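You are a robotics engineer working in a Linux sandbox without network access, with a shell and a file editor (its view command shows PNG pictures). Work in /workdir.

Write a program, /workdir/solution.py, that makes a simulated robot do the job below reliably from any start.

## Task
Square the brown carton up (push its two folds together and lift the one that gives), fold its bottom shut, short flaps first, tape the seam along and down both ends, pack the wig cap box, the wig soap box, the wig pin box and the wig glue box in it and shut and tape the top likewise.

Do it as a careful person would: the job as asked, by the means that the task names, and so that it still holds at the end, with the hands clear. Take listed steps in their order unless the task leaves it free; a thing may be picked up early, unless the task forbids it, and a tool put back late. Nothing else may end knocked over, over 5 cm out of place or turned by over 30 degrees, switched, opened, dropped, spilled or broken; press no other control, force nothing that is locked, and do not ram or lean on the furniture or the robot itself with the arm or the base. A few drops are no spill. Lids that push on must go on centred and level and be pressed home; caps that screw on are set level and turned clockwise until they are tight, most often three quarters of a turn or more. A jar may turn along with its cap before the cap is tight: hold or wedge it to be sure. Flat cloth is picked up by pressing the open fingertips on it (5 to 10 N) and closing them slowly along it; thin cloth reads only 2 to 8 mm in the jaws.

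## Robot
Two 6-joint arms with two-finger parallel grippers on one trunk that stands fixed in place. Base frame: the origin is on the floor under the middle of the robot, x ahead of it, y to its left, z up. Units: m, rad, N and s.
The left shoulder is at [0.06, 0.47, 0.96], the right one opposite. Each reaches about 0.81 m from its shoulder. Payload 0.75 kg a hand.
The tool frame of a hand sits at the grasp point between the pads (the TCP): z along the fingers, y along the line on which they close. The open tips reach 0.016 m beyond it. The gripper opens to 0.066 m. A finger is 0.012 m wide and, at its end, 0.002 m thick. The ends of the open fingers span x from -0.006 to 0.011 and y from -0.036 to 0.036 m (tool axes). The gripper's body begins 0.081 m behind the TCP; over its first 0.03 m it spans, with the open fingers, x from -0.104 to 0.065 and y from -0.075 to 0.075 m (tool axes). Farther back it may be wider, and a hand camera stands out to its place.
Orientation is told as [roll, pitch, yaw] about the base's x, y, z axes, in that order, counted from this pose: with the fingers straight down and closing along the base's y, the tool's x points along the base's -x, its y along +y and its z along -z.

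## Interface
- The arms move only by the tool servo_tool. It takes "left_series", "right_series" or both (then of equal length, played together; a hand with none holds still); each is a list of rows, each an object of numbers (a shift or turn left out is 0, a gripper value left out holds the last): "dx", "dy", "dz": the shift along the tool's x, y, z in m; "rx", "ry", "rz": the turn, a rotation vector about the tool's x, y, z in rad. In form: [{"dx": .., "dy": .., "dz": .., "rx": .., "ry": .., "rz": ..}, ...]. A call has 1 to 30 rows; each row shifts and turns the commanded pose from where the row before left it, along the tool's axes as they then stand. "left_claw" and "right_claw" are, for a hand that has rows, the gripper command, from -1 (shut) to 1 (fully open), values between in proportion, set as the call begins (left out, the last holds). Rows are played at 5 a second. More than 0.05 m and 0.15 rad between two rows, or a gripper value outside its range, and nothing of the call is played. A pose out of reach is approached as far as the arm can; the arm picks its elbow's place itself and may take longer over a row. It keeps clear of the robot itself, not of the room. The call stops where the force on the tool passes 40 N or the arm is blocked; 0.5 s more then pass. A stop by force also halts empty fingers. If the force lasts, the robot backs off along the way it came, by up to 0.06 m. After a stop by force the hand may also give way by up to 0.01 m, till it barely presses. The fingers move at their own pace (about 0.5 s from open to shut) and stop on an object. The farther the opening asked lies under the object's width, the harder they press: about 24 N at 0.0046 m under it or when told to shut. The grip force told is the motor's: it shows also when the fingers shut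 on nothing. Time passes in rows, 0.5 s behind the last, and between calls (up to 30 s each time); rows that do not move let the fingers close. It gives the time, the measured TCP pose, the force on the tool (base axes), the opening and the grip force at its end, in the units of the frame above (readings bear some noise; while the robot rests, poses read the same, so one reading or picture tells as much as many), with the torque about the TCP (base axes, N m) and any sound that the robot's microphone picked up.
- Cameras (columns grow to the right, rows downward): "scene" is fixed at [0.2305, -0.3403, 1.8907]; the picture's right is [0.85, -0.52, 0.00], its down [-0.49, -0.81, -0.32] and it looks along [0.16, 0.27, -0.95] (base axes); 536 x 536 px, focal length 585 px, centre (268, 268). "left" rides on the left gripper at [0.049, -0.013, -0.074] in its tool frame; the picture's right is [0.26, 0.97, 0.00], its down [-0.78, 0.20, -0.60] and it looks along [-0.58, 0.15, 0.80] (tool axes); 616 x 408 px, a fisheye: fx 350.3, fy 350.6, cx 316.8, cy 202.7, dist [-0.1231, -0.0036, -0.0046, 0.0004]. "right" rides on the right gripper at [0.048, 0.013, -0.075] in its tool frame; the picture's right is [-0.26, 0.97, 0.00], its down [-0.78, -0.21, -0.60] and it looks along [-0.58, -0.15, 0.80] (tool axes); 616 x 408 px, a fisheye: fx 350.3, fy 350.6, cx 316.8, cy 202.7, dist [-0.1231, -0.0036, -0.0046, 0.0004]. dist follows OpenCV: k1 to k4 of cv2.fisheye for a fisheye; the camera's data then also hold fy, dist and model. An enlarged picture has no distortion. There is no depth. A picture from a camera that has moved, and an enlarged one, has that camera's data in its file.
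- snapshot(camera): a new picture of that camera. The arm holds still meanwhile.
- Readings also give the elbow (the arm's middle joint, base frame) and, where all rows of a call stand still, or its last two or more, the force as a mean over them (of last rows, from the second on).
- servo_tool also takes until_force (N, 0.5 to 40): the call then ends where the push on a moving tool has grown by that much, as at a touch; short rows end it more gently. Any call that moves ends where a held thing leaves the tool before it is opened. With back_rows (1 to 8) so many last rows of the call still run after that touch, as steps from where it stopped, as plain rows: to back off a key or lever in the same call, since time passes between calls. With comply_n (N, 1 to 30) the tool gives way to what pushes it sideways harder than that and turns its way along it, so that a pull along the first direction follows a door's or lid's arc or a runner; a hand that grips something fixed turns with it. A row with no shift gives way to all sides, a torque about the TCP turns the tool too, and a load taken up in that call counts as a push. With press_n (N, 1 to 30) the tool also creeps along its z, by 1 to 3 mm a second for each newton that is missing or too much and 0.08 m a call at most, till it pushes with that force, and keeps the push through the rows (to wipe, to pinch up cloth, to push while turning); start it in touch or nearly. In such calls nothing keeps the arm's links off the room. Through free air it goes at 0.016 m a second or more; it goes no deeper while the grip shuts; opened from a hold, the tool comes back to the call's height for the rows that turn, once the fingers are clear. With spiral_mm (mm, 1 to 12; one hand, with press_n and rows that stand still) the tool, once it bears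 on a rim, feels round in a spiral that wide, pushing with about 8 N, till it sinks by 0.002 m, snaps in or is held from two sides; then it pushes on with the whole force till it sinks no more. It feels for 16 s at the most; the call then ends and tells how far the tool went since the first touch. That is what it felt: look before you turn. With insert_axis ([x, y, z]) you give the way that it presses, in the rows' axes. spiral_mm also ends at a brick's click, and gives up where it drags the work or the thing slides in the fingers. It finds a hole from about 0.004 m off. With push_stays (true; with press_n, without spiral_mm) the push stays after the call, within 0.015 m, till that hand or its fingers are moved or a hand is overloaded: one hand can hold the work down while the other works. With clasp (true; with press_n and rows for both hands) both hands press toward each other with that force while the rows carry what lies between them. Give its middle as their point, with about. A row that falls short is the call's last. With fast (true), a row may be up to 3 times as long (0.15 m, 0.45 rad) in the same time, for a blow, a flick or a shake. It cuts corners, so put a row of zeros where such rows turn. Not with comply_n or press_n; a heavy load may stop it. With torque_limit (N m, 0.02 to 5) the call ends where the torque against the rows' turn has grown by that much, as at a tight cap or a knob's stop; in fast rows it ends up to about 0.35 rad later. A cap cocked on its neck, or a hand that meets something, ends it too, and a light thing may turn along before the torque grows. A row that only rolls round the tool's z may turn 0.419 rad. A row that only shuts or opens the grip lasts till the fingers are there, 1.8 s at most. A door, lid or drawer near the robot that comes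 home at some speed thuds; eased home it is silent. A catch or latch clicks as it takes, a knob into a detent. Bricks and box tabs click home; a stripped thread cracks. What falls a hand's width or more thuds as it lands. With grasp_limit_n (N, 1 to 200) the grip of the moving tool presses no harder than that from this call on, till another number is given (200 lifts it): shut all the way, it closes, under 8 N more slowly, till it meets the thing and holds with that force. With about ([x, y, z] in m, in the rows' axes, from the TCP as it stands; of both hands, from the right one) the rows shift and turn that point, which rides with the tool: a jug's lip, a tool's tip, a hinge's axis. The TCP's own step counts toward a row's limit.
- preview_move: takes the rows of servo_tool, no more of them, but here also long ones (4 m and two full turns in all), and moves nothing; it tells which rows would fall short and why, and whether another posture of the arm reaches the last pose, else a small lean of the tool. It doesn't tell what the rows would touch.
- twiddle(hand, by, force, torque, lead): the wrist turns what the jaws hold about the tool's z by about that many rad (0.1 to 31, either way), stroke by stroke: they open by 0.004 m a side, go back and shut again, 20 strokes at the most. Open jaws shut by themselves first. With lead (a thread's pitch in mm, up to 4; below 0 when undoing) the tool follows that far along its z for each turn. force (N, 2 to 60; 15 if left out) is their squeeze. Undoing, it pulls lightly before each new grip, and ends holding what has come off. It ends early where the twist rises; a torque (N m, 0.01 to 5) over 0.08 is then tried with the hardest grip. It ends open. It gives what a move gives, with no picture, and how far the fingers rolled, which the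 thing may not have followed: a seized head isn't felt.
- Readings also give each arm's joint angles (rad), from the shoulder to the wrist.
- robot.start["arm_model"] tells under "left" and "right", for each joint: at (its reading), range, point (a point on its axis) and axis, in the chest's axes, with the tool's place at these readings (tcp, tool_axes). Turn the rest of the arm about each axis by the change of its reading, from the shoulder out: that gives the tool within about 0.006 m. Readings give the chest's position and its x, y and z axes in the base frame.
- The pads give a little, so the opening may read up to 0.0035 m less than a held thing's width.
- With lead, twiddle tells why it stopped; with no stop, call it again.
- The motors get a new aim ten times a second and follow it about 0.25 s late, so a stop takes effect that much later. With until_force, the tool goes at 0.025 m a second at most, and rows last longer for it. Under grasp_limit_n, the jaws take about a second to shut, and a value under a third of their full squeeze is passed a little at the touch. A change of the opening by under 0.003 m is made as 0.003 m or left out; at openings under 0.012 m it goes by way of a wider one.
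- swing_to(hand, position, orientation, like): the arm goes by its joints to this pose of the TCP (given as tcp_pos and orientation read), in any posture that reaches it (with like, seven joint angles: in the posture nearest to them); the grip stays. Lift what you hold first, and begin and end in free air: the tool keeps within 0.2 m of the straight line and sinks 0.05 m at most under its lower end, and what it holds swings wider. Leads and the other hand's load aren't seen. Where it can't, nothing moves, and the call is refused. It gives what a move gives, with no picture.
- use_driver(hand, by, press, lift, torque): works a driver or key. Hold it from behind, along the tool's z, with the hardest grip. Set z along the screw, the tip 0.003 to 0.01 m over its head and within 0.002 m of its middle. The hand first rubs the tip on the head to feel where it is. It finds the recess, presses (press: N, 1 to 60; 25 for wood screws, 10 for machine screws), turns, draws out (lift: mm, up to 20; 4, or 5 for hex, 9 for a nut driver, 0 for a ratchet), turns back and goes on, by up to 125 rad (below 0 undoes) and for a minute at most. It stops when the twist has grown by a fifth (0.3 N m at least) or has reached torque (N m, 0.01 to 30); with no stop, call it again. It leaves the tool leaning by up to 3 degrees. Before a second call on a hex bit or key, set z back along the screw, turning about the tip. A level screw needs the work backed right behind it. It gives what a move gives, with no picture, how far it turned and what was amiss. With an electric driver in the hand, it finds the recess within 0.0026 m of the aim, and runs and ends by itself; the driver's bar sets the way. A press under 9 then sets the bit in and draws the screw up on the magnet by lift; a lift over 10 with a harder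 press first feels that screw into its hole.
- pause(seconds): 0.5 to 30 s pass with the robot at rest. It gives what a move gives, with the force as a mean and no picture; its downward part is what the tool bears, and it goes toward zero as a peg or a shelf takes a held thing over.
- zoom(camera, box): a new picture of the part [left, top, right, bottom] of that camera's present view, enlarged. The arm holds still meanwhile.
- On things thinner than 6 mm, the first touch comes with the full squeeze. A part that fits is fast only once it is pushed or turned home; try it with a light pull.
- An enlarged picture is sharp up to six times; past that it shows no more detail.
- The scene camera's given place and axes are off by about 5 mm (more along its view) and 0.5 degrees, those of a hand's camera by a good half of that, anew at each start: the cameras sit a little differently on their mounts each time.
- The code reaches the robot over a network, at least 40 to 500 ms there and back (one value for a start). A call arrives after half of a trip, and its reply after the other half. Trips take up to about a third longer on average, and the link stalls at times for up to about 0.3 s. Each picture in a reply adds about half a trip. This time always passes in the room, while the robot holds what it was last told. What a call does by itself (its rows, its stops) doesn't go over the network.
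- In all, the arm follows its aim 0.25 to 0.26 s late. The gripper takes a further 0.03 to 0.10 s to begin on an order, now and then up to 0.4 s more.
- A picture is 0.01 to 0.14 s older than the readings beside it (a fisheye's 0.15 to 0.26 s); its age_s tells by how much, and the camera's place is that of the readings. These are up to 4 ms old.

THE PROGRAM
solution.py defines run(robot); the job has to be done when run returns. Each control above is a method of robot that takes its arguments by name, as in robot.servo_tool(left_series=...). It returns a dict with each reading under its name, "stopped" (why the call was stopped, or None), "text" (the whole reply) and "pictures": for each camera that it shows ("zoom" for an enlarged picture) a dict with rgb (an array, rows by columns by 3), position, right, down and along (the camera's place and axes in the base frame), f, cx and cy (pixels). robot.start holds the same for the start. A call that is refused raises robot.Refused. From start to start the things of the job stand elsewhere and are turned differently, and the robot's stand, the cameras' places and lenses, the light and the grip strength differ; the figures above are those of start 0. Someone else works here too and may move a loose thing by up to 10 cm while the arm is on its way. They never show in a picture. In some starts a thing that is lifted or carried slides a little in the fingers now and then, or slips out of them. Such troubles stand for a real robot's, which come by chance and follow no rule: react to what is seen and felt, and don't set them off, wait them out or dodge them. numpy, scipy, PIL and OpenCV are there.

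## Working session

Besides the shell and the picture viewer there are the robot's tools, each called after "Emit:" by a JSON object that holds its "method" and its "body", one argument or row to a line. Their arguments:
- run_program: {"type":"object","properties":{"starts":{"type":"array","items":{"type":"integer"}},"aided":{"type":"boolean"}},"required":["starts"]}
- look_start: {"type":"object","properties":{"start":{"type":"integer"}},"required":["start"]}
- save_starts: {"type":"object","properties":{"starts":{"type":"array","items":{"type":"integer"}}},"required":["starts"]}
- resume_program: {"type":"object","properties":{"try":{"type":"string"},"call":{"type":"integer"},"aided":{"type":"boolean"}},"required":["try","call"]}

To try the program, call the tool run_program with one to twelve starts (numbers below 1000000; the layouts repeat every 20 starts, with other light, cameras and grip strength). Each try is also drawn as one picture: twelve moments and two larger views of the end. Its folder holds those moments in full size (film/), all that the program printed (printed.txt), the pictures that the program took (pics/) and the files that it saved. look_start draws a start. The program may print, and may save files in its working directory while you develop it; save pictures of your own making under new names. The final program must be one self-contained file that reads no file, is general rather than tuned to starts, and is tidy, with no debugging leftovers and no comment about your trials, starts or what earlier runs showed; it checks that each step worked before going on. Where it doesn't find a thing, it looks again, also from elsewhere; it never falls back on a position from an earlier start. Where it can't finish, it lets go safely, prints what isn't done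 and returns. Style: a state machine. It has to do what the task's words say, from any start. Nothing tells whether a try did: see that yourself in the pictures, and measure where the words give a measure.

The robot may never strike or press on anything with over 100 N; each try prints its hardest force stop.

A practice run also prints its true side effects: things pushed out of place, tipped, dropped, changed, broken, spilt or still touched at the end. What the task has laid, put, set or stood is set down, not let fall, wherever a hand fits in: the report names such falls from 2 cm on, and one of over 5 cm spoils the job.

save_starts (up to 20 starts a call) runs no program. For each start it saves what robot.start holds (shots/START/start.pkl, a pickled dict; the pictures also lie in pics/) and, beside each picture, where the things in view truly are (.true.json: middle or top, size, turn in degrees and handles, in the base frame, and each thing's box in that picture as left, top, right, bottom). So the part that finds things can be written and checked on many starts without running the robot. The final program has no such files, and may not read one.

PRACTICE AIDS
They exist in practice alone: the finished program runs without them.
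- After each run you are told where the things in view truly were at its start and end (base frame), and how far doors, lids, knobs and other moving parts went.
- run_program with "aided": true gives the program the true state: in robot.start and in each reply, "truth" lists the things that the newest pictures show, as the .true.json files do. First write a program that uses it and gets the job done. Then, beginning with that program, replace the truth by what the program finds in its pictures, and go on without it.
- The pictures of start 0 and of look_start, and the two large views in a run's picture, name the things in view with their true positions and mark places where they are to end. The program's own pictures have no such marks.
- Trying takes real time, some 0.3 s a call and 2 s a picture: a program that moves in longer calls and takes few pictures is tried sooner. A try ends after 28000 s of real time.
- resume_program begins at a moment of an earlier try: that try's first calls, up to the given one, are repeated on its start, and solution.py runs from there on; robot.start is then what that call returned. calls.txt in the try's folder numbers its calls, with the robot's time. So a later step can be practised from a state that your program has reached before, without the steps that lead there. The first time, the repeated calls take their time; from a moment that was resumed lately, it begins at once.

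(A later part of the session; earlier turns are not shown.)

```bash
cd /workdir && cat src/a_base.py src/b_arms.py
```

```text
import numpy as np
import cv2
from scipy.optimize import least_squares
from scipy.spatial.transform import Rotation

X, Y, Z = np.eye(3)
HANDS = ("left", "right")
SIDE = {"left": 1.0, "right": -1.0}
DOWN = np.diag([-1.0, 1.0, -1.0])
rad = np.radians


# ---------------------------------------------------------------- geometry

def unit(v):
    v = np.asarray(v, float)
    return v / (np.linalg.norm(v, axis=-1, keepdims=True) + 1e-12)


def rot(axis, angle=1.0):
    return cv2.Rodrigues(np.asarray(axis, float) * angle)[0]


def rotvec(R):
    return Rotation.from_matrix(R).as_rotvec()


def pose(p=(0, 0, 0), R=None):
    T = np.eye(4)
    T[:3, 3] = p
    if R is not None:
        T[:3, :3] = R
    return T


def inv(T):
    return pose(-T[:3, :3].T @ T[:3, 3], T[:3, :3].T)


def apply(T, points):
    return np.asarray(points, float) @ T[:3, :3].T + T[:3, 3]


def shifted(T, d):
    return pose(T[:3, 3] + d, T[:3, :3])


def aim(along, closing):
    """Tool axes with the fingers along one direction, closing as nearly as can be along another."""
    z = unit(along)
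    y = unit(closing - z * (z @ closing))
    return np.column_stack([np.cross(y, z), y, z])


def blend(A, B, t):
    turn = rotvec(A[:3, :3].T @ B[:3, :3])
    return pose(A[:3, 3] * (1 - t) + B[:3, 3] * t, A[:3, :3] @ rot(turn, t))


def gap(A, B):
    return np.linalg.norm(A[:3, 3] - B[:3, 3]), np.linalg.norm(rotvec(A[:3, :3].T @ B[:3, :3]))


def wrap(a, period=2 * np.pi):
    return (a + period / 2) % period - period / 2


# ---------------------------------------------------------------- arm kinematics

UPPER, ELBOW_SET, FOREARM, HAND = 0.3, 0.06, 0.3, 0.2
Q_LOW = np.array([-3.05, -1.81, 0.04, -3.05, -1.83, -3.05])
Q_HIGH = np.array([3.05, 1.22, 3.10, 3.05, 2.19, 3.05])
STRETCHED = 0.5


def shoulder(hand):
    return np.array([0.06, 0.47 * SIDE[hand], 0.96])


def forward(hand, q):
    """Tool pose for six joint angles, all counted as on the right arm."""
    base = rot(Z, q[0])
    fore = base @ rot(Y, q[1] + q[2])
    R = fore @ rot(Z, q[3]) @ rot(Y, q[4]) @ rot(Z, q[5])
    elbow = shoulder(hand) + base @ rot(Y, q[1]) @ [ELBOW_SET, 0, UPPER]
    return pose(elbow + FOREARM * fore[:, 2] + HAND * R[:, 2], R)


def inverse(hand, T, near):
    """Joint angles for a tool pose, in the wrist posture nearest to the given angles."""
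    w = T[:3, 3] - HAND * T[:3, 2] - shoulder(hand)
    upper, bend = np.hypot(UPPER, ELBOW_SET), np.arctan2(ELBOW_SET, UPPER)
    elbow = np.arccos(np.clip((w @ w - upper ** 2 - FOREARM ** 2) / (2 * upper * FOREARM), -1, 1))
    lean = np.arctan2(np.hypot(w[0], w[1]), w[2])
    lean -= np.arctan2(FOREARM * np.sin(elbow), upper + FOREARM * np.cos(elbow))
    arm = [np.arctan2(w[1], w[0]), lean - bend, elbow + bend]
    M = (rot(Z, arm[0]) @ rot(Y, arm[1] + arm[2])).T @ T[:3, :3]
    options = []
    for s in (1, -1):
        wrist = [np.arctan2(s * M[1, 2], s * M[0, 2]), s * np.arccos(np.clip(M[2, 2], -1, 1)),
                 np.arctan2(s * M[2, 1], -s * M[2, 0])]
        q = np.array(arm + wrist)
        options.append(near + wrap(q - near))
    return min(options, key=lambda q: np.abs(q - near).sum())


def room(q):
    """How far a posture keeps from the ends of the joints and from a stretched elbow."""
    return min((q - Q_LOW).min(), (Q_HIGH - q).min(), q[2] - STRETCHED)


def read_pose(reply, hand):
    R = Rotation.from_euler("xyz", reply[hand + "_orientation"]).as_matrix() @ DOWN
    return pose(reply[hand + "_tcp_pos"], R)


def read_joints(reply, hand):
    s = -SIDE[hand]
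    return np.array(reply[hand + "_joint angles"])[[0, 1, 3, 4, 5, 6]] * [s, 1, 1, s, 1, s]


def rows_for(start, path):
    rows = []
    for T in path:
        step = inv(start) @ T
        values = np.r_[step[:3, 3], rotvec(step[:3, :3])]
        rows.append(dict(zip(("dx", "dy", "dz", "rx", "ry", "rz"), map(float, values))))
        start = T
    return rows


# ---------------------------------------------------------------- motion

STIFFNESS = np.array([140.0, 110.0, 380.0, 60.0, 120.0, 20.0])
JAW = 0.066
TIP = 0.016
TABLE = 0.74


class Trouble(Exception):
    """A step did not work out."""


def yielding(hand, q, T):
    """How far each joint sags under the arm's weight, and how far its friction holds it back."""
    base, top = rot(Z, q[0]), shoulder(hand)
    out = base[:, 0]
    elbow = top + base @ rot(Y, q[1]) @ [ELBOW_SET, 0, UPPER]
    wrist, palm = T[:3, 3] - HAND * T[:3, 2], T[:3, 3] - 0.1 * T[:3, 2]
    fore = base @ rot(Y, q[1] + q[2])
    droop = np.cross(T[:3, 2], -Z)
    at_shoulder = ((palm - top) + 0.8 * (wrist - top) + 0.9 * (elbow - top)) @ out
    at_elbow = ((palm - elbow) + 0.6 * (wrist - elbow)) @ out
    sag = [0, 1 + 22.5 * at_shoulder, 14 * at_elbow, 6.5 * droop @ fore[:, 2], 4 * droop @ (fore @ rot(Z, q[3]))[:, 1], 0]
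    friction = [3, 6.4 + 14.5 * abs(at_shoulder), 4.6 + 7 * abs(at_elbow), 4.5, 4, 3]
    return np.array(sag) / 1000, np.array(friction) / 1000


def torques(hand, q, T, force):
    """The joint torques with which the tool exerts a force."""
    base, top, tip = rot(Z, q[0]), shoulder(hand), T[:3, 3]
    elbow = top + base @ rot(Y, q[1]) @ [ELBOW_SET, 0, UPPER]
    wrist, fore = tip - HAND * T[:3, 2], base @ rot(Y, q[1] + q[2])
    axes = [Z, base[:, 1], base[:, 1], fore[:, 2], (fore @ rot(Z, q[3]))[:, 1], T[:3, 2]]
    return np.array([a @ np.cross(tip - p, force) for a, p in zip(axes, [top, top, elbow, wrist, wrist, wrist])])


class Arm:
    """What was commanded of one arm, and where it was read to be."""

    def __init__(self, hand):
        self.hand = hand
        self.lead = np.zeros(6)
        self.trim = np.zeros(6)
        self.push = np.zeros(3)
        self.sent = self.goal = self.q = None

    def read(self, reply):
        self.at = read_pose(reply, self.hand)
        self.joints = inverse(self.hand, self.at, read_joints(reply, self.hand))
        self.width = reply[self.hand + "_grip_width"]
        self.force = np.array(reply[self.hand + "_contact_force"])

    def command_for(self, T):
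        """The pose to ask for so that the arm, held back by its friction, comes to T."""
        q = inverse(self.hand, T, self.q)
        sag, self.friction = yielding(self.hand, q, T)
        self.lead = np.clip(self.lead + 5.0 * (q - self.q), -self.friction, self.friction)
        self.trim *= np.exp(-np.abs(q - self.q).max() / 0.3)
        self.q, self.goal = q, T
        give = torques(self.hand, q, T, self.push) / STIFFNESS
        return forward(self.hand, q - sag + give + self.lead + self.trim)

    def restart(self, sent):
        """Go on from where the arm is, given what it was last commanded."""
        self.sent, self.goal, self.q = sent, self.at, self.joints
        self.lead, self.trim, self.push = np.zeros(6), np.zeros(6), np.zeros(3)

    def miss(self):
        return self.at[:3, 3] - self.goal[:3, 3]


class Body:
    """Both arms, moved along paths that are given in the base frame."""

    def __init__(self, robot):
        self.robot = robot
        self.arms = {hand: Arm(hand) for hand in HANDS}
        self.take(robot.start)

    def __getitem__(self, hand):
        return self.arms[hand]

    def take(self, reply):
        self.reply = reply
        for arm in self.arms.values():
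            arm.read(reply)
        return reply

    def swing(self, hand, T, like=None):
        """Go by the joints to a pose; afterwards the commanded pose is known exactly."""
        arm = self[hand]
        q = inverse(hand, T, arm.joints if like is None else like)
        sent = forward(hand, q - yielding(hand, q, T)[0])
        s = -SIDE[hand]
        angles = Rotation.from_matrix(sent[:3, :3] @ DOWN).as_euler("xyz")
        self.take(self.robot.swing_to(hand=hand, position=sent[:3, 3].tolist(), orientation=angles.tolist(),
                                      like=np.insert(q * [s, 1, 1, s, 1, s], 2, 0.0).tolist()))
        arm.restart(sent)

    def play(self, commands, claws, **options):
        """Send commanded poses as rows, with more rows put in where a step is too long for one."""
        legs = {hand: list(zip([self[hand].sent] + path, path)) for hand, path in commands.items()}
        parts = [int(max(max(d / 0.045, a / 0.14) for d, a in (gap(*leg) for leg in step))) + 1 for step in zip(*legs.values())]
        commands = {hand: [blend(A, B, (k + 1) / n) for (A, B), n in zip(legs[hand], parts) for k in range(n)] for hand in legs}
        count = sum(parts)
        for first in range(0, count, 30):
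            call = dict(options)
            for hand, path in commands.items():
                arm, part = self[hand], path[first:first + 30]
                call[hand + "_series"] = rows_for(arm.sent, part)
                arm.sent = part[-1]
                if hand in claws:
                    call[hand + "_claw"] = float(np.clip(2 * claws[hand] / JAW - 1, -1, 1))
            if self.take(self.robot.servo_tool(**call))["stopped"]:
                for hand in commands:
                    arm = self[hand]
                    arm.restart(forward(hand, arm.joints - yielding(hand, arm.joints, arm.at)[0]))
                raise Trouble("the move was stopped: %s" % self.reply["stopped"])

    def move(self, speed=0.12, claws=None, push=None, rows=1, **paths):
        """Run hands through equally many poses, in step with each other.

        push gives the force that a hand is to exert: one for the end of its path, or one for each pose.
        """
        paths = {h: [self[h].goal] + (p if isinstance(p, list) else [p]) for h, p in paths.items()}
        legs = len(next(iter(paths.values()))) - 1
        cost = [max(max(d / (0.2 * speed), a / min(0.1, speed)) for d, a in (gap(p[i], p[i + 1]) for p in paths.values()))
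                for i in range(legs)]
        marks = np.r_[0, np.cumsum(np.array(cost) + 1e-6)]
        count = max(int(np.ceil(marks[-1])), rows)
        shares = np.linspace(0, 1, count + 1)[1:]
        places = np.interp(shares * marks[-1], marks, np.arange(legs + 1))
        steps = np.minimum(places.astype(int), legs - 1)
        tracks = {h: [blend(p[i], p[i + 1], at - i) for i, at in zip(steps, places)] for h, p in paths.items()}
        for hand, track in tracks.items():
            q = self[hand].q
            for T in track:
                q, before = inverse(hand, T, q), q
                if room(q) < 0 or np.abs(q - before).max() > 0.45:
                    raise Trouble("the %s arm can't go through %s %s" % (hand, T[:3, 3].round(2), q.round(2)))
        commands = {}
        for hand, track in tracks.items():
            arm = self[hand]
            forces = np.vstack([arm.push, (push or {}).get(hand, arm.push)])
            commands[hand] = []
            for at, T in zip(places if len(forces) > 2 else shares, track):
                arm.push = np.array([np.interp(at, np.arange(len(forces)), f) for f in forces.T])
                commands[hand].append(arm.command_for(T))
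        self.play(commands, claws or {})

    def settle(self, *hands, within=0.0015, tries=3):
        """Work off what the free hands still lack of their goals."""
        for _ in range(tries):
            commands = {}
            for hand in hands:
                arm = self[hand]
                if np.linalg.norm(arm.miss()) > within:
                    lack = arm.q - arm.joints
                    turned = (lack * arm.lead < 0) & (np.abs(lack) > 0.002)
                    arm.trim += np.clip(lack, -0.03, 0.03) * np.where(turned, 0.5, 1.0)
                    arm.lead = np.where(turned, np.sign(lack) * arm.friction * 0.8, arm.lead)
                    commands[hand] = [arm.command_for(arm.goal)] * 2
            if not commands:
                return
            self.play(commands, {})

    def grip(self, rows=4, limit=None, **widths):
        options = {} if limit is None else {"grasp_limit_n": limit}
        self.play({hand: [self[hand].sent] * rows for hand in widths}, widths, **options)

    def touch(self, hand, way, most, first=0.004, step=0.004, lag=0.0035):
        """Creep on until the hand stays behind its goal; returns the pose at which it bears."""
        arm = self[hand]
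        start, slack, gone = arm.goal, arm.miss() @ way, first
        while gone < most + step:
            self.move(0.03, **{hand: shifted(start, way * gone)})
            if arm.miss() @ way < min(slack, 0.0) - lag:
                reached = (arm.at[:3, 3] - start[:3, 3]) @ way
                return shifted(start, way * reached)
            gone += step
        return None
```

```bash
cd /workdir && cat src/c_carton.py src/d_plan.py src/m_hands.py
```

```text
# ---------------------------------------------------------------- the carton

LENGTH, WIDTH, HEIGHT, FLAP, CARD = 0.22, 0.15, 0.101, 0.076, 0.0035
WALLS = ("front", "left", "back", "right")
ENDS = {"lower": -1.0, "upper": 1.0}
FLAPS = [(wall, end) for end in ENDS for wall in WALLS]


class Carton:
    """Pose and shape. Its x runs along the seams to the left, its y from front to back wall, its z along the tube."""

    def __init__(self, T, corner=np.pi / 2, flaps=(0,) * 8):
        self.T, self.corner, self.flaps = T, corner, np.array(flaps, float)

    def at(self, T):
        return Carton(T, self.corner, self.flaps)

    def folded(self, walls, angle):
        """The same carton with the upper flaps of some walls at another angle."""
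        flaps = self.flaps.copy()
        flaps[[FLAPS.index((wall, "upper")) for wall in walls]] = angle
        return Carton(self.T, self.corner, flaps)

    def flipped(self):
        """The same carton, told with its two ends swapped."""
        return Carton(self.T @ np.diag([1.0, -1, -1, 1]), np.pi - self.corner, self.flaps[[6, 5, 4, 7, 2, 1, 0, 3]])

    def facing(self, heading):
        """The same carton, told with its x within a quarter turn of a heading."""
        if self.T[:3, 0] @ rot(Z, heading)[:, 0] > 0:
            return self
        return Carton(self.T @ np.diag([-1.0, -1, 1, 1]), self.corner, self.flaps[[2, 3, 0, 1, 6, 7, 4, 5]])

    def panels(self):
        """By name: a frame at the middle (x along the hinge, z out of the carton) and the half sizes."""
        slant = np.array([-np.cos(self.corner), np.sin(self.corner), 0])
        found = {}
        for wall, along, middle, size, half in (("front", X, -slant * WIDTH / 2, LENGTH, HEIGHT / 2),
                                                ("left", slant, X * LENGTH / 2, WIDTH, HEIGHT / 2 - CARD),
                                                ("back", -X, slant * WIDTH / 2, LENGTH, HEIGHT / 2),
                                                ("right", -slant, -X * LENGTH / 2, WIDTH, HEIGHT / 2 - CARD)):
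            out = np.array([along[1], -along[0], 0])
            middle = middle + out * CARD / 2
            found[wall] = self.T @ pose(middle, np.array([along, Z, out]).T), np.array([size / 2, half, CARD / 2])
            for end, s in ENDS.items():
                angle = self.flaps[FLAPS.index((wall, end))]
                reach = s * Z * np.cos(angle) - out * np.sin(angle)
                axes = np.array([s * along, reach, out * np.cos(angle) + s * Z * np.sin(angle)]).T
                found[wall, end] = (self.T @ pose(middle + s * half * Z + reach * FLAP / 2, axes),
                                    np.array([size / 2 - 0.001, FLAP / 2, CARD / 2]))
        return found

    def blocks(self, but=()):
        return [panel for name, panel in self.panels().items() if name not in but]

    def corners(self):
        signs = np.array([(i, j, k) for i in (-1, 1) for j in (-1, 1) for k in (-1, 1)])
        return np.concatenate([apply(T, signs * half) for T, half in self.blocks()])

    def on_table(self, R, place, lift=0.0):
        """The same carton turned to these axes, its middle over a place and its lowest edge on the table."""
        low = self.at(pose(R=R)).corners()[:, 2].min()
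        return self.at(pose([place[0], place[1], TABLE + lift - low], R))

    def on_flap(self, wall, r, off=0.0):
        """A point on the outside of an upper flap, this far from the middle of its hinge."""
        return apply(self.panels()[wall, "upper"][0], [0, r - FLAP / 2, CARD / 2 + off])




# ---------------------------------------------------------------- keeping clear

def hand_balls(hand, width):
    """The hand as balls (x, y, z, radius) in its tool frame; the fingertips come first."""
    balls = []
    for back in (3, 11, 20, 30, 42, 55, 68, 80):
        radius, half = min(2.5 + 0.1 * back, 9), min(5.3 + 0.27 * back, 27)
        across = 500 * width + min(1 + 0.44 * back, 27) - radius
        balls += [(x * (half - radius), s * across, back, radius) for s in (-1, 1) for x in (-1, 1)]
    balls += [(x, y, 102, 13) for x in (-8, 8) for y in np.linspace(-63, 63, 8)]
    balls += [(52, -13 * SIDE[hand], 95, 16), (34, -13 * SIDE[hand], 108, 12), (-42, 0, 140, 15)]
    balls += [(x, y, back, 16) for x in (-70, -90) for y in (-10, 10) for back in (133, 146)]
    balls += [(0, 0, back, 32) for back in (132, 160, 188, 216)]
    return np.array(balls) * [0.001, 0.001, -0.001, 0.001] + [0, 0, TIP, 0]


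FINGERTIPS = 16


def arm_balls(hand, q, T, shape):
    """Centres and radii of hand and forearm for a row of postures."""
    lean = q[:, 1] + q[:, 2]
    fore = np.stack([np.cos(q[:, 0]) * np.sin(lean), np.sin(q[:, 0]) * np.sin(lean), np.cos(lean)], -1)
    wrist = T[:, :3, 3] - HAND * T[:, :3, 2]
    links = wrist[:, None] - fore[:, None] * np.linspace(0.04, FOREARM, 6)[:, None]
    centres = np.einsum("nij,bj->nbi", T[:, :3, :3], shape[:, :3]) + T[:, None, :3, 3]
    return np.concatenate([centres, links], 1), np.r_[shape[:, 3], np.full(6, 0.035)]


def distances(points, blocks):
    """How far each point lies from the nearest of some blocks, given as (frame, half sizes)."""
    if not blocks:
        return np.full(points.shape[:-1], np.inf)
    frames, halves = np.array([b[0] for b in blocks]), np.array([b[1] for b in blocks])
    axes = frames[:, :3, :3].transpose(1, 0, 2).reshape(3, -1)
    origins = np.einsum("mi,mij->mj", frames[:, :3, 3], frames[:, :3, :3])
    beyond = np.abs((points @ axes).reshape(*points.shape[:-1], -1, 3) - origins) - halves
    return (np.linalg.norm(np.maximum(beyond, 0), axis=-1) + np.minimum(beyond.max(-1), 0)).min(-1)


def block(low, high):
    low, high = np.array(low, float), np.array(high, float)
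    return pose((low + high) / 2), (high - low) / 2


TRUNK = [block((-0.4, -0.7, 0.3), (0.16, 0.7, 0.89))]
TABLE_TOP = block((-1, -2, 0), (2, 2, TABLE))


def postures(hand, T):
    """Joint angles for a row of poses: with the wrist bent one way, and bent the other."""
    w = T[:, :3, 3] - HAND * T[:, :3, 2] - shoulder(hand)
    upper, bend = np.hypot(UPPER, ELBOW_SET), np.arctan2(ELBOW_SET, UPPER)
    cosine = ((w * w).sum(1) - upper ** 2 - FOREARM ** 2) / (2 * upper * FOREARM)
    elbow = np.arccos(np.clip(cosine, -1, 1))
    lean = np.arctan2(np.hypot(w[:, 0], w[:, 1]), w[:, 2])
    lean -= np.arctan2(FOREARM * np.sin(elbow), upper + FOREARM * np.cos(elbow))
    arm = [np.arctan2(w[:, 1], w[:, 0]), lean - bend, elbow + bend - np.maximum(cosine - 1, 0)]
    fore = Rotation.from_euler("ZY", np.column_stack([arm[0], lean + elbow])).as_matrix()
    M = fore.transpose(0, 2, 1) @ T[:, :3, :3]
    return [np.column_stack(arm + [np.arctan2(s * M[:, 1, 2], s * M[:, 0, 2]), s * np.arccos(np.clip(M[:, 2, 2], -1, 1)),
                                   np.arctan2(s * M[:, 2, 1], -s * M[:, 2, 0])]) for s in (1, -1)]


def strain(q):
    """A cost for a row of postures; from 100 on they can't be gone through."""
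    ends = np.minimum(q - Q_LOW, Q_HIGH - q).min()
    elbow, wrist = q[:, 2].min() - STRETCHED, np.abs(q[:, 4]).min()
    jump = np.abs(np.diff(q, axis=0)).max() if len(q) > 1 else 0
    lack = max(0.08 - ends, 0.04 - elbow, 0.15 - wrist, jump - 1.2)
    return (100 + 100 * lack if lack > 0 else 0) + sum(
        weight * max(0, 1 - value / ample) ** 2 for weight, value, ample in ((4, ends, 0.5), (6, elbow, 0.6), (5, wrist, 0.6)))


def dense(path, step=0.02, turn=0.15):
    """A path with poses filled in, and for each of them the number of the nearest given pose."""
    poses, numbers = [path[0]], [0]
    for i, (A, B) in enumerate(zip(path, path[1:])):
        far, angle = gap(A, B)
        count = int(max(far / step, angle / turn)) + 1
        poses += [blend(A, B, (k + 1) / count) for k in range(count)]
        numbers += [i + round((k + 1) / count) for k in range(count)]
    return np.array(poses), np.array(numbers)


def arm_blocks(hand, q, width):
    """An arm as blocks, for the other one to keep clear of."""
    T = forward(hand, q)
    parts = [((0, 0, 17), (11, 500 * width + 10, 18)), ((0, 0, 62), (26, 500 * width + 26, 27)), ((0, 0, 102), (21, 76, 13)),
             ((45, -13 * SIDE[hand], 100), (22, 16, 20)), ((-68, 0, 139), (38, 26, 22)), ((0, 0, 180), (32, 32, 68))]
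    blocks = [(T @ pose(np.array(at) * [0.001, 0.001, -0.001] + TIP * Z), np.array(half) / 1000) for at, half in parts]
    fore = rot(Z, q[0]) @ rot(Y, q[1] + q[2])
    return blocks + [(pose(T[:3, 3] - HAND * T[:3, 2] - fore[:, 2] * FOREARM / 2, fore), np.array([0.035, 0.035, 0.18]))]


def gaps(hand, q, T, shape, blocks, skip=0):
    """The least gap between the arm and the blocks in each of some postures."""
    centres, radii = arm_balls(hand, q, T, shape)
    return (distances(centres[:, skip:], blocks) - radii[skip:]).min(1)


def tight(room_left, ample):
    return 8 * max(0, 1 - room_left / ample) ** 2


class Way:
    """A path for one hand, with the joint angles that go with it and its cost."""

    def __init__(self, hand, key, path, q, cost):
        self.hand, self.key, self.path, self.q, self.cost = hand, key, path, q, cost
        self.gap = self.graze = np.inf


def choose(hand, options, shape, fixed, scenes=None, near=None, ample=0.02):
    """The best of some paths, given as (key, cost, poses).

    scenes gives, for a key, two lists of blocks for each pose: those to keep clear of, and those that the fingertips work on.
    """
    ways = []
    for key, cost, path in options:
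        for q in postures(hand, np.array(path)):
            away = 0 if near is None else 0.2 * np.abs(q[0] - near)[3:].sum()
            ways.append(Way(hand, key, path, q, cost + strain(q) + away))
    ways.sort(key=lambda way: way.cost)
    best = None
    for way in ways:
        if best is not None and way.cost >= best.cost:
            break
        T, bare = np.array(way.path), way.cost
        way.gap = min(gaps(hand, way.q, T, shape, fixed).min(), gaps(hand, way.q, T, shape, [TABLE_TOP], 2 * FINGERTIPS).min())
        way.cost = bare + tight(way.gap, ample)
        for i, (avoided, touched) in list(enumerate(scenes(way.key) if scenes else []))[::-1]:
            if best is not None and way.cost >= best.cost:
                break
            way.gap = min(way.gap, gaps(hand, way.q[i:i + 1], T[i:i + 1], shape, avoided)[0])
            way.graze = min(way.graze, gaps(hand, way.q[i:i + 1], T[i:i + 1], shape, touched, FINGERTIPS)[0])
            way.cost = bare + tight(way.gap, ample) + tight(way.graze + 0.004, 0.012) / 2
        if best is None or way.cost < best.cost:
            best = way
    return best


def detours(hand, start, goal, shape, blocks):
    """Ways from one posture to another: straight away, a swing by the joints, and straight in; the best first."""
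    def straight(q, rise, inward):
        T = forward(hand, q)
        back = unit((shoulder(hand) - T[:3, 3]) * [1, 1, 0])
        poses, postures_on_it = dense([T, shifted(T, rise * Z + inward * back)])[0], [q]
        for P in poses[1:]:
            postures_on_it.append(inverse(hand, P, postures_on_it[-1]))
        Q = np.array(postures_on_it)
        if rise + inward == 0:
            return 0, q
        clear = gaps(hand, Q, poses, shape, blocks)
        stuck = min(room(p) for p in Q[1:]) < 0.02 or np.abs(np.diff(Q, axis=0)).max() > 0.4
        return 0.6 + 4 * (rise + inward) + 100 * stuck + 3 * tight(clear[1:].min() + 0.002, min(max(clear[0], 0.004), 0.02)), Q[-1]

    def swung(*through):
        cost = 0
        for a, b in zip(through, through[1:]):
            Q = np.linspace(a, b, int(np.abs(b - a).max() / 0.08) + 2)
            T = np.array([forward(hand, q) for q in Q])
            chord = np.linspace(T[0, :3, 3], T[-1, :3, 3], len(T))
            strays = np.linalg.norm(T[:, :3, 3] - chord, axis=1).max() > 0.18 or T[:, 2, 3].min() < chord[:, 2].min() - 0.04
            cost += 0.5 + 50 * strays + 3 * tight(gaps(hand, Q, T, shape, blocks).min(), 0.045)
        return cost

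    steps = ((0, 0), (0.04, 0), (0.08, 0.03), (0.14, 0.08), (0.2, 0.12), (0.03, 0.08), (0.08, 0.16), (0.3, 0.15))
    outs, ins = ([straight(q, *step) for step in steps] for q in (start, goal))
    found = []
    for cost, a, b in sorted(((c + d, a, b) for c, a in outs for d, b in ins), key=lambda way: way[0]):
        if found and cost + 0.5 > min(way[0] for way in found) + 0.5:
            break
        found.append((cost + swung(a, b), [a, b]))
        if found[-1][0] > cost + 2:
            middle = np.r_[0.6 * (a[0] + b[0]) / 2, -0.5, 1.7, (a[3:] + b[3:]) / 2]
            found.append((cost + swung(a, middle, b), [a, middle, b]))
    return sorted(found, key=lambda way: way[0])


# ---------------------------------------------------------------- the work place

def tip_pose(tip, R, edge=0.0):
    """The tool pose that puts the middle of the fingertips, or an edge of them, at a point."""
    return pose(tip - R @ [edge, 0, TIP], R)


def other(hand):
    return HANDS[hand == "left"]


class Bench:
    """The robot with what it knows of the things round it."""

    def __init__(self, robot):
        self.robot, self.body = robot, Body(robot)
        self.things, self.carton = {}, None
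        self.loads = {hand: np.zeros((0, 4)) for hand in HANDS}

    def shape(self, hand, width=None):
        return np.r_[hand_balls(hand, self.body[hand].width if width is None else width), self.loads[hand]]

    def fixed(self, but=()):
        return TRUNK + [thing for name, thing in self.things.items() if name not in but]

    def arm(self, hand):
        return arm_blocks(hand, self.body[hand].joints, self.body[hand].width)

    def travel(self, hand, q, width=None):
        """Bring a hand to a posture, round all that is known to be in the way."""
        arm = self.body[hand]
        blocks = self.fixed() + [TABLE_TOP] + self.arm(other(hand)) + (self.carton.blocks() if self.carton else [])
        shape = self.shape(hand, max(arm.width, width or 0))
        start = arm.joints if arm.q is None else arm.q
        for cost, through in detours(hand, start, q, shape, blocks)[:3]:
            self.note("travel", hand, round(cost, 1), len(through))
            if cost > 60:
                break
            try:
                if through[0] is not start:
                    self.body.move(0.2, **{hand: forward(hand, through[0])})
                for posture in through[1:]:
                    self.body.swing(hand, forward(hand, posture), posture)
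            except self.robot.Refused:
                self.note("refused")
                start = arm.q
                continue
            claws = {} if width is None else {hand: width}
            if through[-1] is not q or claws:
                self.body.move(0.15, claws, **{hand: forward(hand, q)})
            return
        raise Trouble("the %s hand finds no free way" % hand)

    def enter(self, way, width=None):
        self.note(way.hand, way.key, "cost %.1f gap %.0f graze %.0f" % (way.cost, way.gap * 1000, way.graze * 1000), way.q[0].round(2), way.q[-1].round(2))
        if way.cost > 100:
            raise Trouble("the %s hand can't get at its work" % way.hand)
        self.travel(way.hand, way.q[0], width)

    def park(self, hand):
        """Take a hand out of the way of the work."""
        q = np.array([-0.15 * SIDE[hand] * -1, -0.55, 1.9, 0, 1.3, 0])
        self.travel(hand, q)

    def note(self, *words):
        pass
```

```bash
cd /workdir && cat src/p_flaps.py src/q_tape.py
```

```text
# ---------------------------------------------------------------- turning the carton up and folding its flaps

SEAM = rad(40)
HANGING = rad(62)


def standing(heading):
    return rot(Z, heading)


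class Folder(Bench):

    def turn_up(self, place):
        """Pinch the upper one of the near flaps, swing the lying carton under it and tip it onto its far flaps."""
        k = self.carton
        hinge, foot = np.array([0, (WIDTH + CARD) / 2, -HEIGHT / 2]), np.array([0, -WIDTH / 2 - CARD, HEIGHT / 2 + FLAP])
        turn = wrap(SEAM - np.arctan2(k.T[1, 0], k.T[0, 0]))
        stood = k.on_table(rot(Z, turn) @ k.T[:3, :3] @ rot(X, np.pi / 2), place)

        def rolled(angle, lift):
            share = np.clip(angle / HANGING, 0, 1)
            R = rot(Z, turn * share) @ k.T[:3, :3] @ rot(X, angle)
            edge = apply(k.T, foot) * (1 - share) + apply(stood.T, foot) * share
            return pose(edge - R @ foot + lift * Z, R)

        def grip(T, bend, slant, flip, along, depth=0.026, aside=0.0, back=0.0):
            R = rot(X, bend) @ rot(Y, -slant) @ aim(Z, flip * Y)
            return T @ tip_pose(hinge + along * X + rot(X, bend) @ [0, aside, depth - FLAP] - back * R[:, 2], R)

        def path(pitch, *hold):
            open_at = k.T @ pose(rot(X, pitch) @ [0, 0, FLAP] - FLAP * Z)
            swing = [grip(rolled(s * HANGING, 0.025 * min(3 * s, 1)), pitch + s * (rad(30) - pitch), *hold) for s in np.linspace(0, 1, 8)]
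            tip = [grip(rolled(rad(a), lift), rad(bend), *hold) for a, bend, lift in ((72, 24, 0.008), (81, 15, 0.002), (90, 5, -0.002))]
            return ([grip(open_at, pitch, *hold, 0.03, 0.016, back) for back in (0.06, 0)] + swing + tip
                    + [grip(stood.T, rad(5), *hold, back=0.06)])

        keys = [(pitch, slant, flip, along) for pitch in rad([10, 20, 30, 38]) for slant in rad([-45, -30, -15, 0, 15, 30, 45])
                for flip in (1, -1) for along in (-0.04, 0, 0.04)]
        options = [(key, ((key[0] - rad(15)) / rad(12)) ** 2 + (key[1] / rad(45)) ** 2 + (key[3] / 0.05) ** 2, path(*key)) for key in keys]
        scene = [(k.blocks(but=[("back", "lower")]), [])] * 2
        way = min((choose(hand, options, hand_balls(hand, 0.05), self.fixed(), lambda key: scene, self.body[hand].joints, 0.015)
                   for hand in HANDS), key=lambda way: way.cost)
        hand = way.hand
        self.park(other(hand))
        self.enter(way, 0.06)
        self.body.move(0.06, **{hand: way.path[1]})
        self.body.move(0.03, {hand: 0.0}, rows=4, **{hand: way.path[2]})
        self.note("pinched", self.body[hand].width)
        self.body.move(0.12, **{hand: way.path[3:-4]})
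        self.check("hanging")
        self.body.move(0.08, **{hand: way.path[-4:-1]})
        self.check("down")
        self.body.grip(**{hand: 0.03})
        self.body.move(0.08, **{hand: way.path[-1]})
        self.carton = stood.flipped()

    def pair(self, walls, stages, variants, shared):
        """Plan both hands pushing two facing flaps; stages are (flap angle, reach from the hinge, stand-off)."""
        states = [self.carton.folded(walls.values(), angle) for angle, _, _ in stages]
        best = None
        for cost, offset in shared:
            ways = {}
            for hand in ("right", "left"):
                wall = walls[hand]
                tips = [k.on_flap(wall, r, off) + k.T[:3, :3] @ offset for k, (_, r, off) in zip(states, stages)]
                options = [(key, price, [tip_pose(tip, self.carton.T[:3, :3] @ R) for tip, R in zip(tips, axes)])
                           for key, price, axes in variants[hand]]
                mate = [arm_blocks("right", q, 0) for q in ways["right"].q] if ways else [[]] * len(states)
                mine = [(wall, "upper"), wall]
                near = [(w, "upper") for w in WALLS if k_flat(states[-1], w)]
                scene = [(k.blocks(but=mine + near) + blocks, [k.panels()[name] for name in mine]) for k, blocks in zip(states, mate)]
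                ways[hand] = choose(hand, options, hand_balls(hand, 0), self.fixed(), lambda key: scene, self.body[hand].joints)
            total = cost + sum(way.cost for way in ways.values())
            if best is None or total < best[0]:
                best = total, ways
        return best[1]

    def press(self, ways, walls, angles, force, seconds):
        """Run both hands along their ways against the flaps, keep them there for a while and come back."""
        for way in ways.values():
            self.enter(way, 0.0)
        self.body.move(0.1, **{hand: way.path[1:3] for hand, way in ways.items()})
        pushes = {hand: [-force * self.carton.folded([wall], a).panels()[wall, "upper"][0][:3, 2] for a in angles[3:]]
                  for hand, wall in walls.items()}
        self.body.move(0.07, push=pushes, **{hand: way.path[3:] for hand, way in ways.items()})
        self.check("pushed")
        if angles[-1] > np.pi / 2:
            self.body.settle(*HANDS, within=0.004, tries=1)
            self.check("settled")
        self.robot.pause(seconds=seconds)
        self.check("held")
        away = {hand: 0.045 * Z + 0.03 * self.carton.panels()[wall][0][:3, 2] for hand, wall in walls.items()}
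        self.body.move(0.12, push={hand: 0 * Z for hand in HANDS},
                       **{hand: way.path[:3:-1] + [shifted(way.path[4], away[hand])] for hand, way in ways.items()})

    def fold_short(self):
        """Push both short flaps far past level and keep them there, so that they spring back to about level."""
        angles = rad([-5, -5, 0, 20, 40, 60, 80, 100, 120, 140, 157])
        stages = [(a, np.interp(a, rad([90, 130]), [0.055, 0.044]), 0.002) for a in angles]
        stages[:2] = [(angles[0], 0.115, 0.03), (angles[0], 0.055, 0.025)]
        leans = np.interp(angles, rad([0, 90, 130, 160]), rad([35, 20, 8, -2]))
        variants = {hand: [((tilt, flip), 0, [rot(X, rad(tilt)) @ aim(-Z * np.cos(a) - SIDE[hand] * X * np.sin(a), flip * X) for a in leans])
                           for tilt in (-30, -20, -10, 0, 10, 20, 30) for flip in (1, -1)] for hand in HANDS}
        walls = {"left": "left", "right": "right"}
        ways = self.pair(walls, stages, variants, [((s / 0.04) ** 2, s * Y) for s in (-0.04, -0.02, 0, 0.02, 0.04)])
        self.press(ways, walls, angles, 3.0, 8)
        self.carton = self.carton.folded(walls.values(), rad(92))

    def fold_long(self):
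        """Push both long flaps down flat; let go, they stand like a low roof."""
        angles = rad([-10, -10, 0, 15, 30, 45, 60, 75, 90])
        stages = [(a, 0.056, 0.002) for a in angles]
        stages[:2] = [(angles[0], 0.12, 0.03), (angles[0], 0.056, 0.025)]
        stages[-1] = (angles[-1], 0.056, -0.001)
        variants = {hand: [((out, along, spin), (along / 60) ** 2,
                            [rot(X, -SIDE[hand] * rad(out + extra)) @ rot(Y, rad(along)) @ DOWN @ rot(Z, rad(spin))
                             for extra in np.interp(angles, rad([0, 90]), [15, 0])])
                           for out in (0, 12, 24, 36) for along in (-40, -20, 0, 20, 40) for spin in (0, 90, 180, 270)] for hand in HANDS}
        walls = {"left": "back", "right": "front"}
        ways = self.pair(walls, stages, variants, [((s / 0.04) ** 2, s * X) for s in (-0.04, 0)])
        self.press(ways, walls, angles, 3.5, 3)
        self.carton = self.carton.folded(walls.values(), rad(52))


def k_flat(k, wall):
    return wall in ("front", "back") and k.flaps[FLAPS.index((wall, "upper"))] > 1 or wall in ("left", "right") and k.flaps[4] > 1




# ---------------------------------------------------------------- the tape gun

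ROLLER, ROLLER_RADIUS = np.array([0.1415, -0.0505, 0.003]), 0.012
PINCHED = np.array([-0.095, -0.0175, 0.004])
HUNG = np.array([-0.104, -0.02, 0.012])
CHOKED = np.array([-0.046, -0.019, 0.016])
PIVOT = rad(130)
HANGS, TRAILS, LEADS = rad(-6), rad(1), rad(-10.5)
GUN_HALF, GUN_WEIGHT = np.array([0.1535, 0.0625, 0.029]), 3.0
LOOSE, SWIVEL, SLIDING, GRIP = 6, 10, 0.026, 21
BALANCED = rad(19)
HALF = LENGTH / 2 + CARD
GUN_BALLS = np.array([(141.5, -50.5, z, 12) for z in (-17, 0, 17)] + [(x, -17.5, 0, 17) for x in (-137, -110, -80, -50)]
                     + [(37 + 32 * np.cos(a), 9 + 32 * np.sin(a), z, 22) for a in np.arange(8) * np.pi / 4 for z in (-7, 7)]
                     + [(105, -30, z, 16) for z in (-13, 13)]) / 1000


def gun_hold(pivot, pinch=PINCHED, play=0.0):
    """The tool in the gun's frame, once the gun has swung this far between the fingertips and tipped in its play."""
    return pose(pinch, rot(Z, -play) @ rot(Y, -pivot) @ DOWN) @ pose((0.004 - TIP) * Z)


def gun_raised(G, angle, tilt, pinch, lean=0.0, play=0.0):
    """The tool's pose, tilted by so much, when the gun that lay at G is raised about its roller by an angle."""
    share = angle / (np.pi / 2)
    R = G[:3, :3] @ rot(Y, angle) @ rot(Z, lean * share ** 2)
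    edge = ROLLER * [1, 1, 0] - GUN_HALF * Z
    foot = apply(G, edge + np.array([-0.07, 0.04, 0]) * min(2.2 * share, 1)) + ROLLER_RADIUS * np.sin(angle) * Z
    return pose(foot - R @ edge, R) @ gun_hold(angle + tilt, pinch, play * share ** 2)


def gun_standing(G, pinch, pivot=PIVOT):
    return gun_raised(G, np.pi / 2, pivot - np.pi / 2, pinch, BALANCED, HANGS)


def gun_on(roller, lean):
    """The gun in a seam's frame (x the way of taping, z up), its handle leaning ahead of the roller."""
    R = rot(Y, lean) @ np.column_stack([-Z, -X, Y])
    return pose(roller - R @ ROLLER, R)


def seam_frame(k):
    return k.T @ pose((HEIGHT / 2 + CARD) * Z, rot(Z, np.pi))


class Taper(Folder):

    def carry(self, hold):
        self.hold = hold
        self.loads["left"] = np.zeros((0, 4)) if hold is None else np.c_[apply(inv(hold), GUN_BALLS[:, :3]), GUN_BALLS[:, 3]]

    def fetch_gun(self, G):
        """Pinch the handle, lift the gun till it hangs, stand it on its roller and take it again close to the roll."""
        self.gun_home = G
        self.things.pop("red tape gun", None)
        rising = [shifted(gun_raised(G, s * np.pi / 2, s ** 2 * (PIVOT - np.pi / 2), PINCHED), 0.05 * s ** 4 * Z) for s in np.linspace(0, 1, 9)]
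        self.enter(choose("left", [(0, 0, [shifted(rising[0], 0.07 * Z)] + rising)], hand_balls("left", 0.05), self.fixed(), None, self.body["left"].joints), 0.05)
        self.body.move(0.08, left=rising[0])
        self.body.settle("left")
        self.body.grip(rows=4, limit=GRIP, left=0.0)
        self.gcheck("gripped")
        self.body.move(0.12, push={"left": np.outer(np.linspace(1, GUN_WEIGHT, 8), Z)}, left=rising[1:])
        self.gcheck("lifted")
        self.body.grip(rows=5, limit=LOOSE, left=0.0)
        self.gcheck("hangs")
        self.body.grip(rows=1, limit=GRIP, left=0.0)
        standing = gun_standing(G, HUNG)
        self.body.move(0.08, push={"left": [GUN_WEIGHT * Z, 0 * Z]}, left=[shifted(standing, 0.02 * Z), standing])
        self.gcheck("stands")
        self.regrip(gun_standing(G, CHOKED + 0.003 * X), GRIP)
        self.carry(gun_hold(PIVOT, CHOKED, HANGS))
        self.body.move(0.1, push={"left": GUN_WEIGHT * Z}, left=shifted(self.body["left"].goal, 0.04 * Z))
        self.gcheck("lifted")

    def regrip(self, T, force):
        """Slide the open fingers along the handle of the standing gun, and shut them again."""
        self.body.grip(rows=2, left=SLIDING)
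        self.gcheck("open")
        self.body.move(0.08, left=T)
        self.gcheck("slid")
        self.body.grip(rows=4, limit=force, left=0.0)

    def return_gun(self):
        """Stand the gun on its roller, take it again far up the handle and lay it down where it lay."""
        G = self.gun_home
        standing = gun_standing(G, CHOKED)
        sliding = [gun_standing(G, PINCHED + 0.006 * Z, pivot) for pivot in (PIVOT, rad(110))]
        sinking = [gun_raised(G, rad(angle), rad(tilt), PINCHED + 0.006 * Z * angle / 90, BALANCED, HANGS)
                   for angle, tilt in ((77, 33), (64, 46), (52, 38), (40, 28), (27, 18), (13, 8), (0, 0))]
        path = [shifted(standing, 0.05 * Z), standing] + sliding + sinking
        self.enter(choose("left", [(0, 0, path)], hand_balls("left", 0.03), self.fixed(), None, self.body["left"].joints))
        self.gcheck("above")
        self.body.move(0.06, push={"left": [GUN_WEIGHT * Z, 0 * Z]}, left=[shifted(standing, 0.012 * Z), shifted(standing, -0.003 * Z)])
        self.gcheck("stands")
        self.regrip(sliding, GRIP)
        self.gcheck("shut")
        self.body.move(0.1, push={"left": Z}, left=sinking[:2])
        self.gcheck("tilted")
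        self.body.grip(rows=1, limit=SWIVEL, left=0.0)
        self.body.move(0.12, left=sinking[2:])
        self.gcheck("lies")
        self.body.grip(rows=2, limit=GRIP, left=0.045)
        self.carry(None)
        self.body.move(0.12, push={"left": 0 * Z}, left=shifted(sinking[-1], 0.08 * Z))
        self.gcheck("left")
        self.things["red tape gun"] = G, GUN_HALF

    def hold_flaps(self, along=0.07):
        """Press both long flaps flat with the open fingertips of the right hand."""
        S = seam_frame(self.carton)
        options = []
        for lean in (25, 35, 45):
            for flip in (1, -1):
                R = rot(Y, rad(lean)) @ aim(-Z, flip * Y)
                options.append(((lean, flip), ((lean - 35) / 20) ** 2, [S @ tip_pose(along * X + z * Z, R, 0.005 * np.sign(-R[2, 0])) for z in (0.075, 0.04, 0.0)]))
        way = choose("right", options, hand_balls("right", 0.052), self.fixed(), None, self.body["right"].joints)
        self.enter(way, 0.052)
        self.body.move(0.06, push={"right": [0 * Z, -9 * Z]}, right=[way.path[1], shifted(way.path[2], 0.005 * Z)])
        return way

    def hold_side(self):
        """Move the right hand out of the gun's way, and pin the carton down beside the seam."""
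        S = seam_frame(self.carton)
        lane = [(S @ pose([0.1, 0, 0.15]), np.array([0.25, 0.032, 0.15]))]
        options = []
        for out in (20, 30, 40, 50):
            for ahead in (0, 15, 30, 45):
                for spin in range(0, 360, 45):
                    R = rot(Y, rad(ahead)) @ rot(X, rad(-out)) @ DOWN @ rot(Z, rad(spin))
                    side = S @ tip_pose(np.array([0.06, 0.058, 0.0]), R)
                    options.append(((out, ahead, spin), (out / 50) ** 2 + (ahead / 60) ** 2, [shifted(side, 0.03 * Z), side]))
        way = choose("right", options, hand_balls("right", 0), self.fixed() + lane, None, self.body["right"].joints, 0.03)
        self.body.move(0.08, right=shifted(self.body["right"].goal, 0.03 * Z), push={"right": 0 * Z})
        self.body.move(0.12, {"right": 0.0}, right=way.path[0])
        self.body.move(0.05, right=shifted(way.path[1], 0.004 * Z), push={"right": -9 * Z})

    def gun_at(self, s, z, lean, play):
        """The left hand's pose that puts the roller's axle at a place along the seam and over the carton's top."""
        return seam_frame(self.carton) @ gun_on(np.array([s, 0, z]) - self.drift, rad(lean)) @ gun_hold(PIVOT, CHOKED, play)

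    def roll(self, *stations, speed=0.05):
        """Take the roller through stations (s, z, lean, play, push along, push down); tells what was heard."""
        ahead = seam_frame(self.carton)[:3, 0]
        self.body.move(speed, rows=2, left=[self.gun_at(*at[:4]) for at in stations],
                       push={"left": [(GUN_WEIGHT - at[5]) * Z + at[4] * ahead for at in stations]})
        self.gcheck(str(np.round(stations[-1], 3).tolist()))
        return str(self.body.reply.get("heard"))

    def bear(self, s, way, z, lean, play):
        """Press the roller on an end wall till the tape takes or the load spreads the fingers; gives where it was sent."""
        least = self.body["left"].width
        for depth in np.arange(0, 0.037, 0.006):
            heard = self.roll((s + way * depth, z, lean, play, way * 3.5, 0))
            least = min(least, self.body["left"].width)
            if "rip" in heard or self.body["left"].width > least + 0.0014:
                break
        return s + way * (depth + 0.005)

    def lay_tape(self):
        """Roll the tape up the far wall, along the seam and down the near wall, and cut it there."""
        end, top = HALF + ROLLER_RADIUS, ROLLER_RADIUS
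        self.drift = np.zeros(3)
        self.hold_flaps()
        stations = ((-end - 0.03, 0.03, 0, HANGS), (-end - 0.03, -0.045, 0, HANGS), (0, top, 0, LEADS), (end, top, 0, LEADS), (end, -0.05, 50, LEADS))
        self.enter(choose("left", [(0, 0, [self.gun_at(*at) for at in stations])], self.shape("left"), self.fixed(), None, self.body["left"].joints))
        self.roll((-end - 0.01, 0.03, 0, HANGS, 0, 0))
        self.aim_roller([-end - 0.01, 0, 0.03], (1, 1, 1))
        self.roll((-end - 0.02, 0.02, 0, HANGS, 0, 0), (-end - 0.02, -0.043, 0, HANGS, 0, 0), speed=0.08)
        self.save("ready")
        s = self.bear(-end - 0.004, 1, -0.043, 6, TRAILS)
        heard = self.roll((s, 0.0, 6, TRAILS, 3.5, 0), speed=0.03)
        self.roll((-end, 0.002, 0, HANGS, 0, 0), (-end, 0.022, 0, HANGS, 0, 0), (-HALF + 0.005, 0.022, 0, HANGS, 0, 0))
        self.aim_roller([-HALF + 0.005, 0, 0.022], (1, 1, 1))
        self.roll((-HALF + 0.005, top, -2, HANGS, 0, 6))
        self.roll((-0.045, top, -2, LEADS, 0, 7))
        self.aim_roller([-0.045, 0, top], (1, 1, 0))
        self.hold_side()
        self.roll((0.06, top, 0, LEADS, 0, 7))
        self.aim_roller([0.06, 0, top], (1, 1, 0))
        self.roll((HALF - 0.008, top, 2, LEADS, 0, 6))
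        self.save("corner")
        self.roll((HALF - 0.008, top + 0.015, 15, LEADS, 0, 0), (end + 0.012, top + 0.008, 52, LEADS, 0, 0), speed=0.1)
        self.aim_roller([end + 0.012, 0, top + 0.008], (1, 1, 1))
        self.roll((end + 0.012, -0.004, 52, LEADS, 0, 0))
        s = self.bear(end, -1, -0.004, 52, LEADS)
        heard = self.roll((s, -0.034, 52, LEADS, -3.5, 0), speed=0.03)
        for lean in (44, 38, 32):
            if "snap" in self.roll((s, -0.034, lean, LEADS, -3.5, 0), speed=0.1):
                break
        self.roll((end + 0.035, -0.035, 35, LEADS, 0, 0), (end + 0.035, 0.03, 20, HANGS, 0, 0), (HALF, 0.08, 5, HANGS, 0, 0), speed=0.1)
        self.body.move(0.08, right=shifted(self.body["right"].goal, 0.06 * Z), push={"right": 0 * Z})
```

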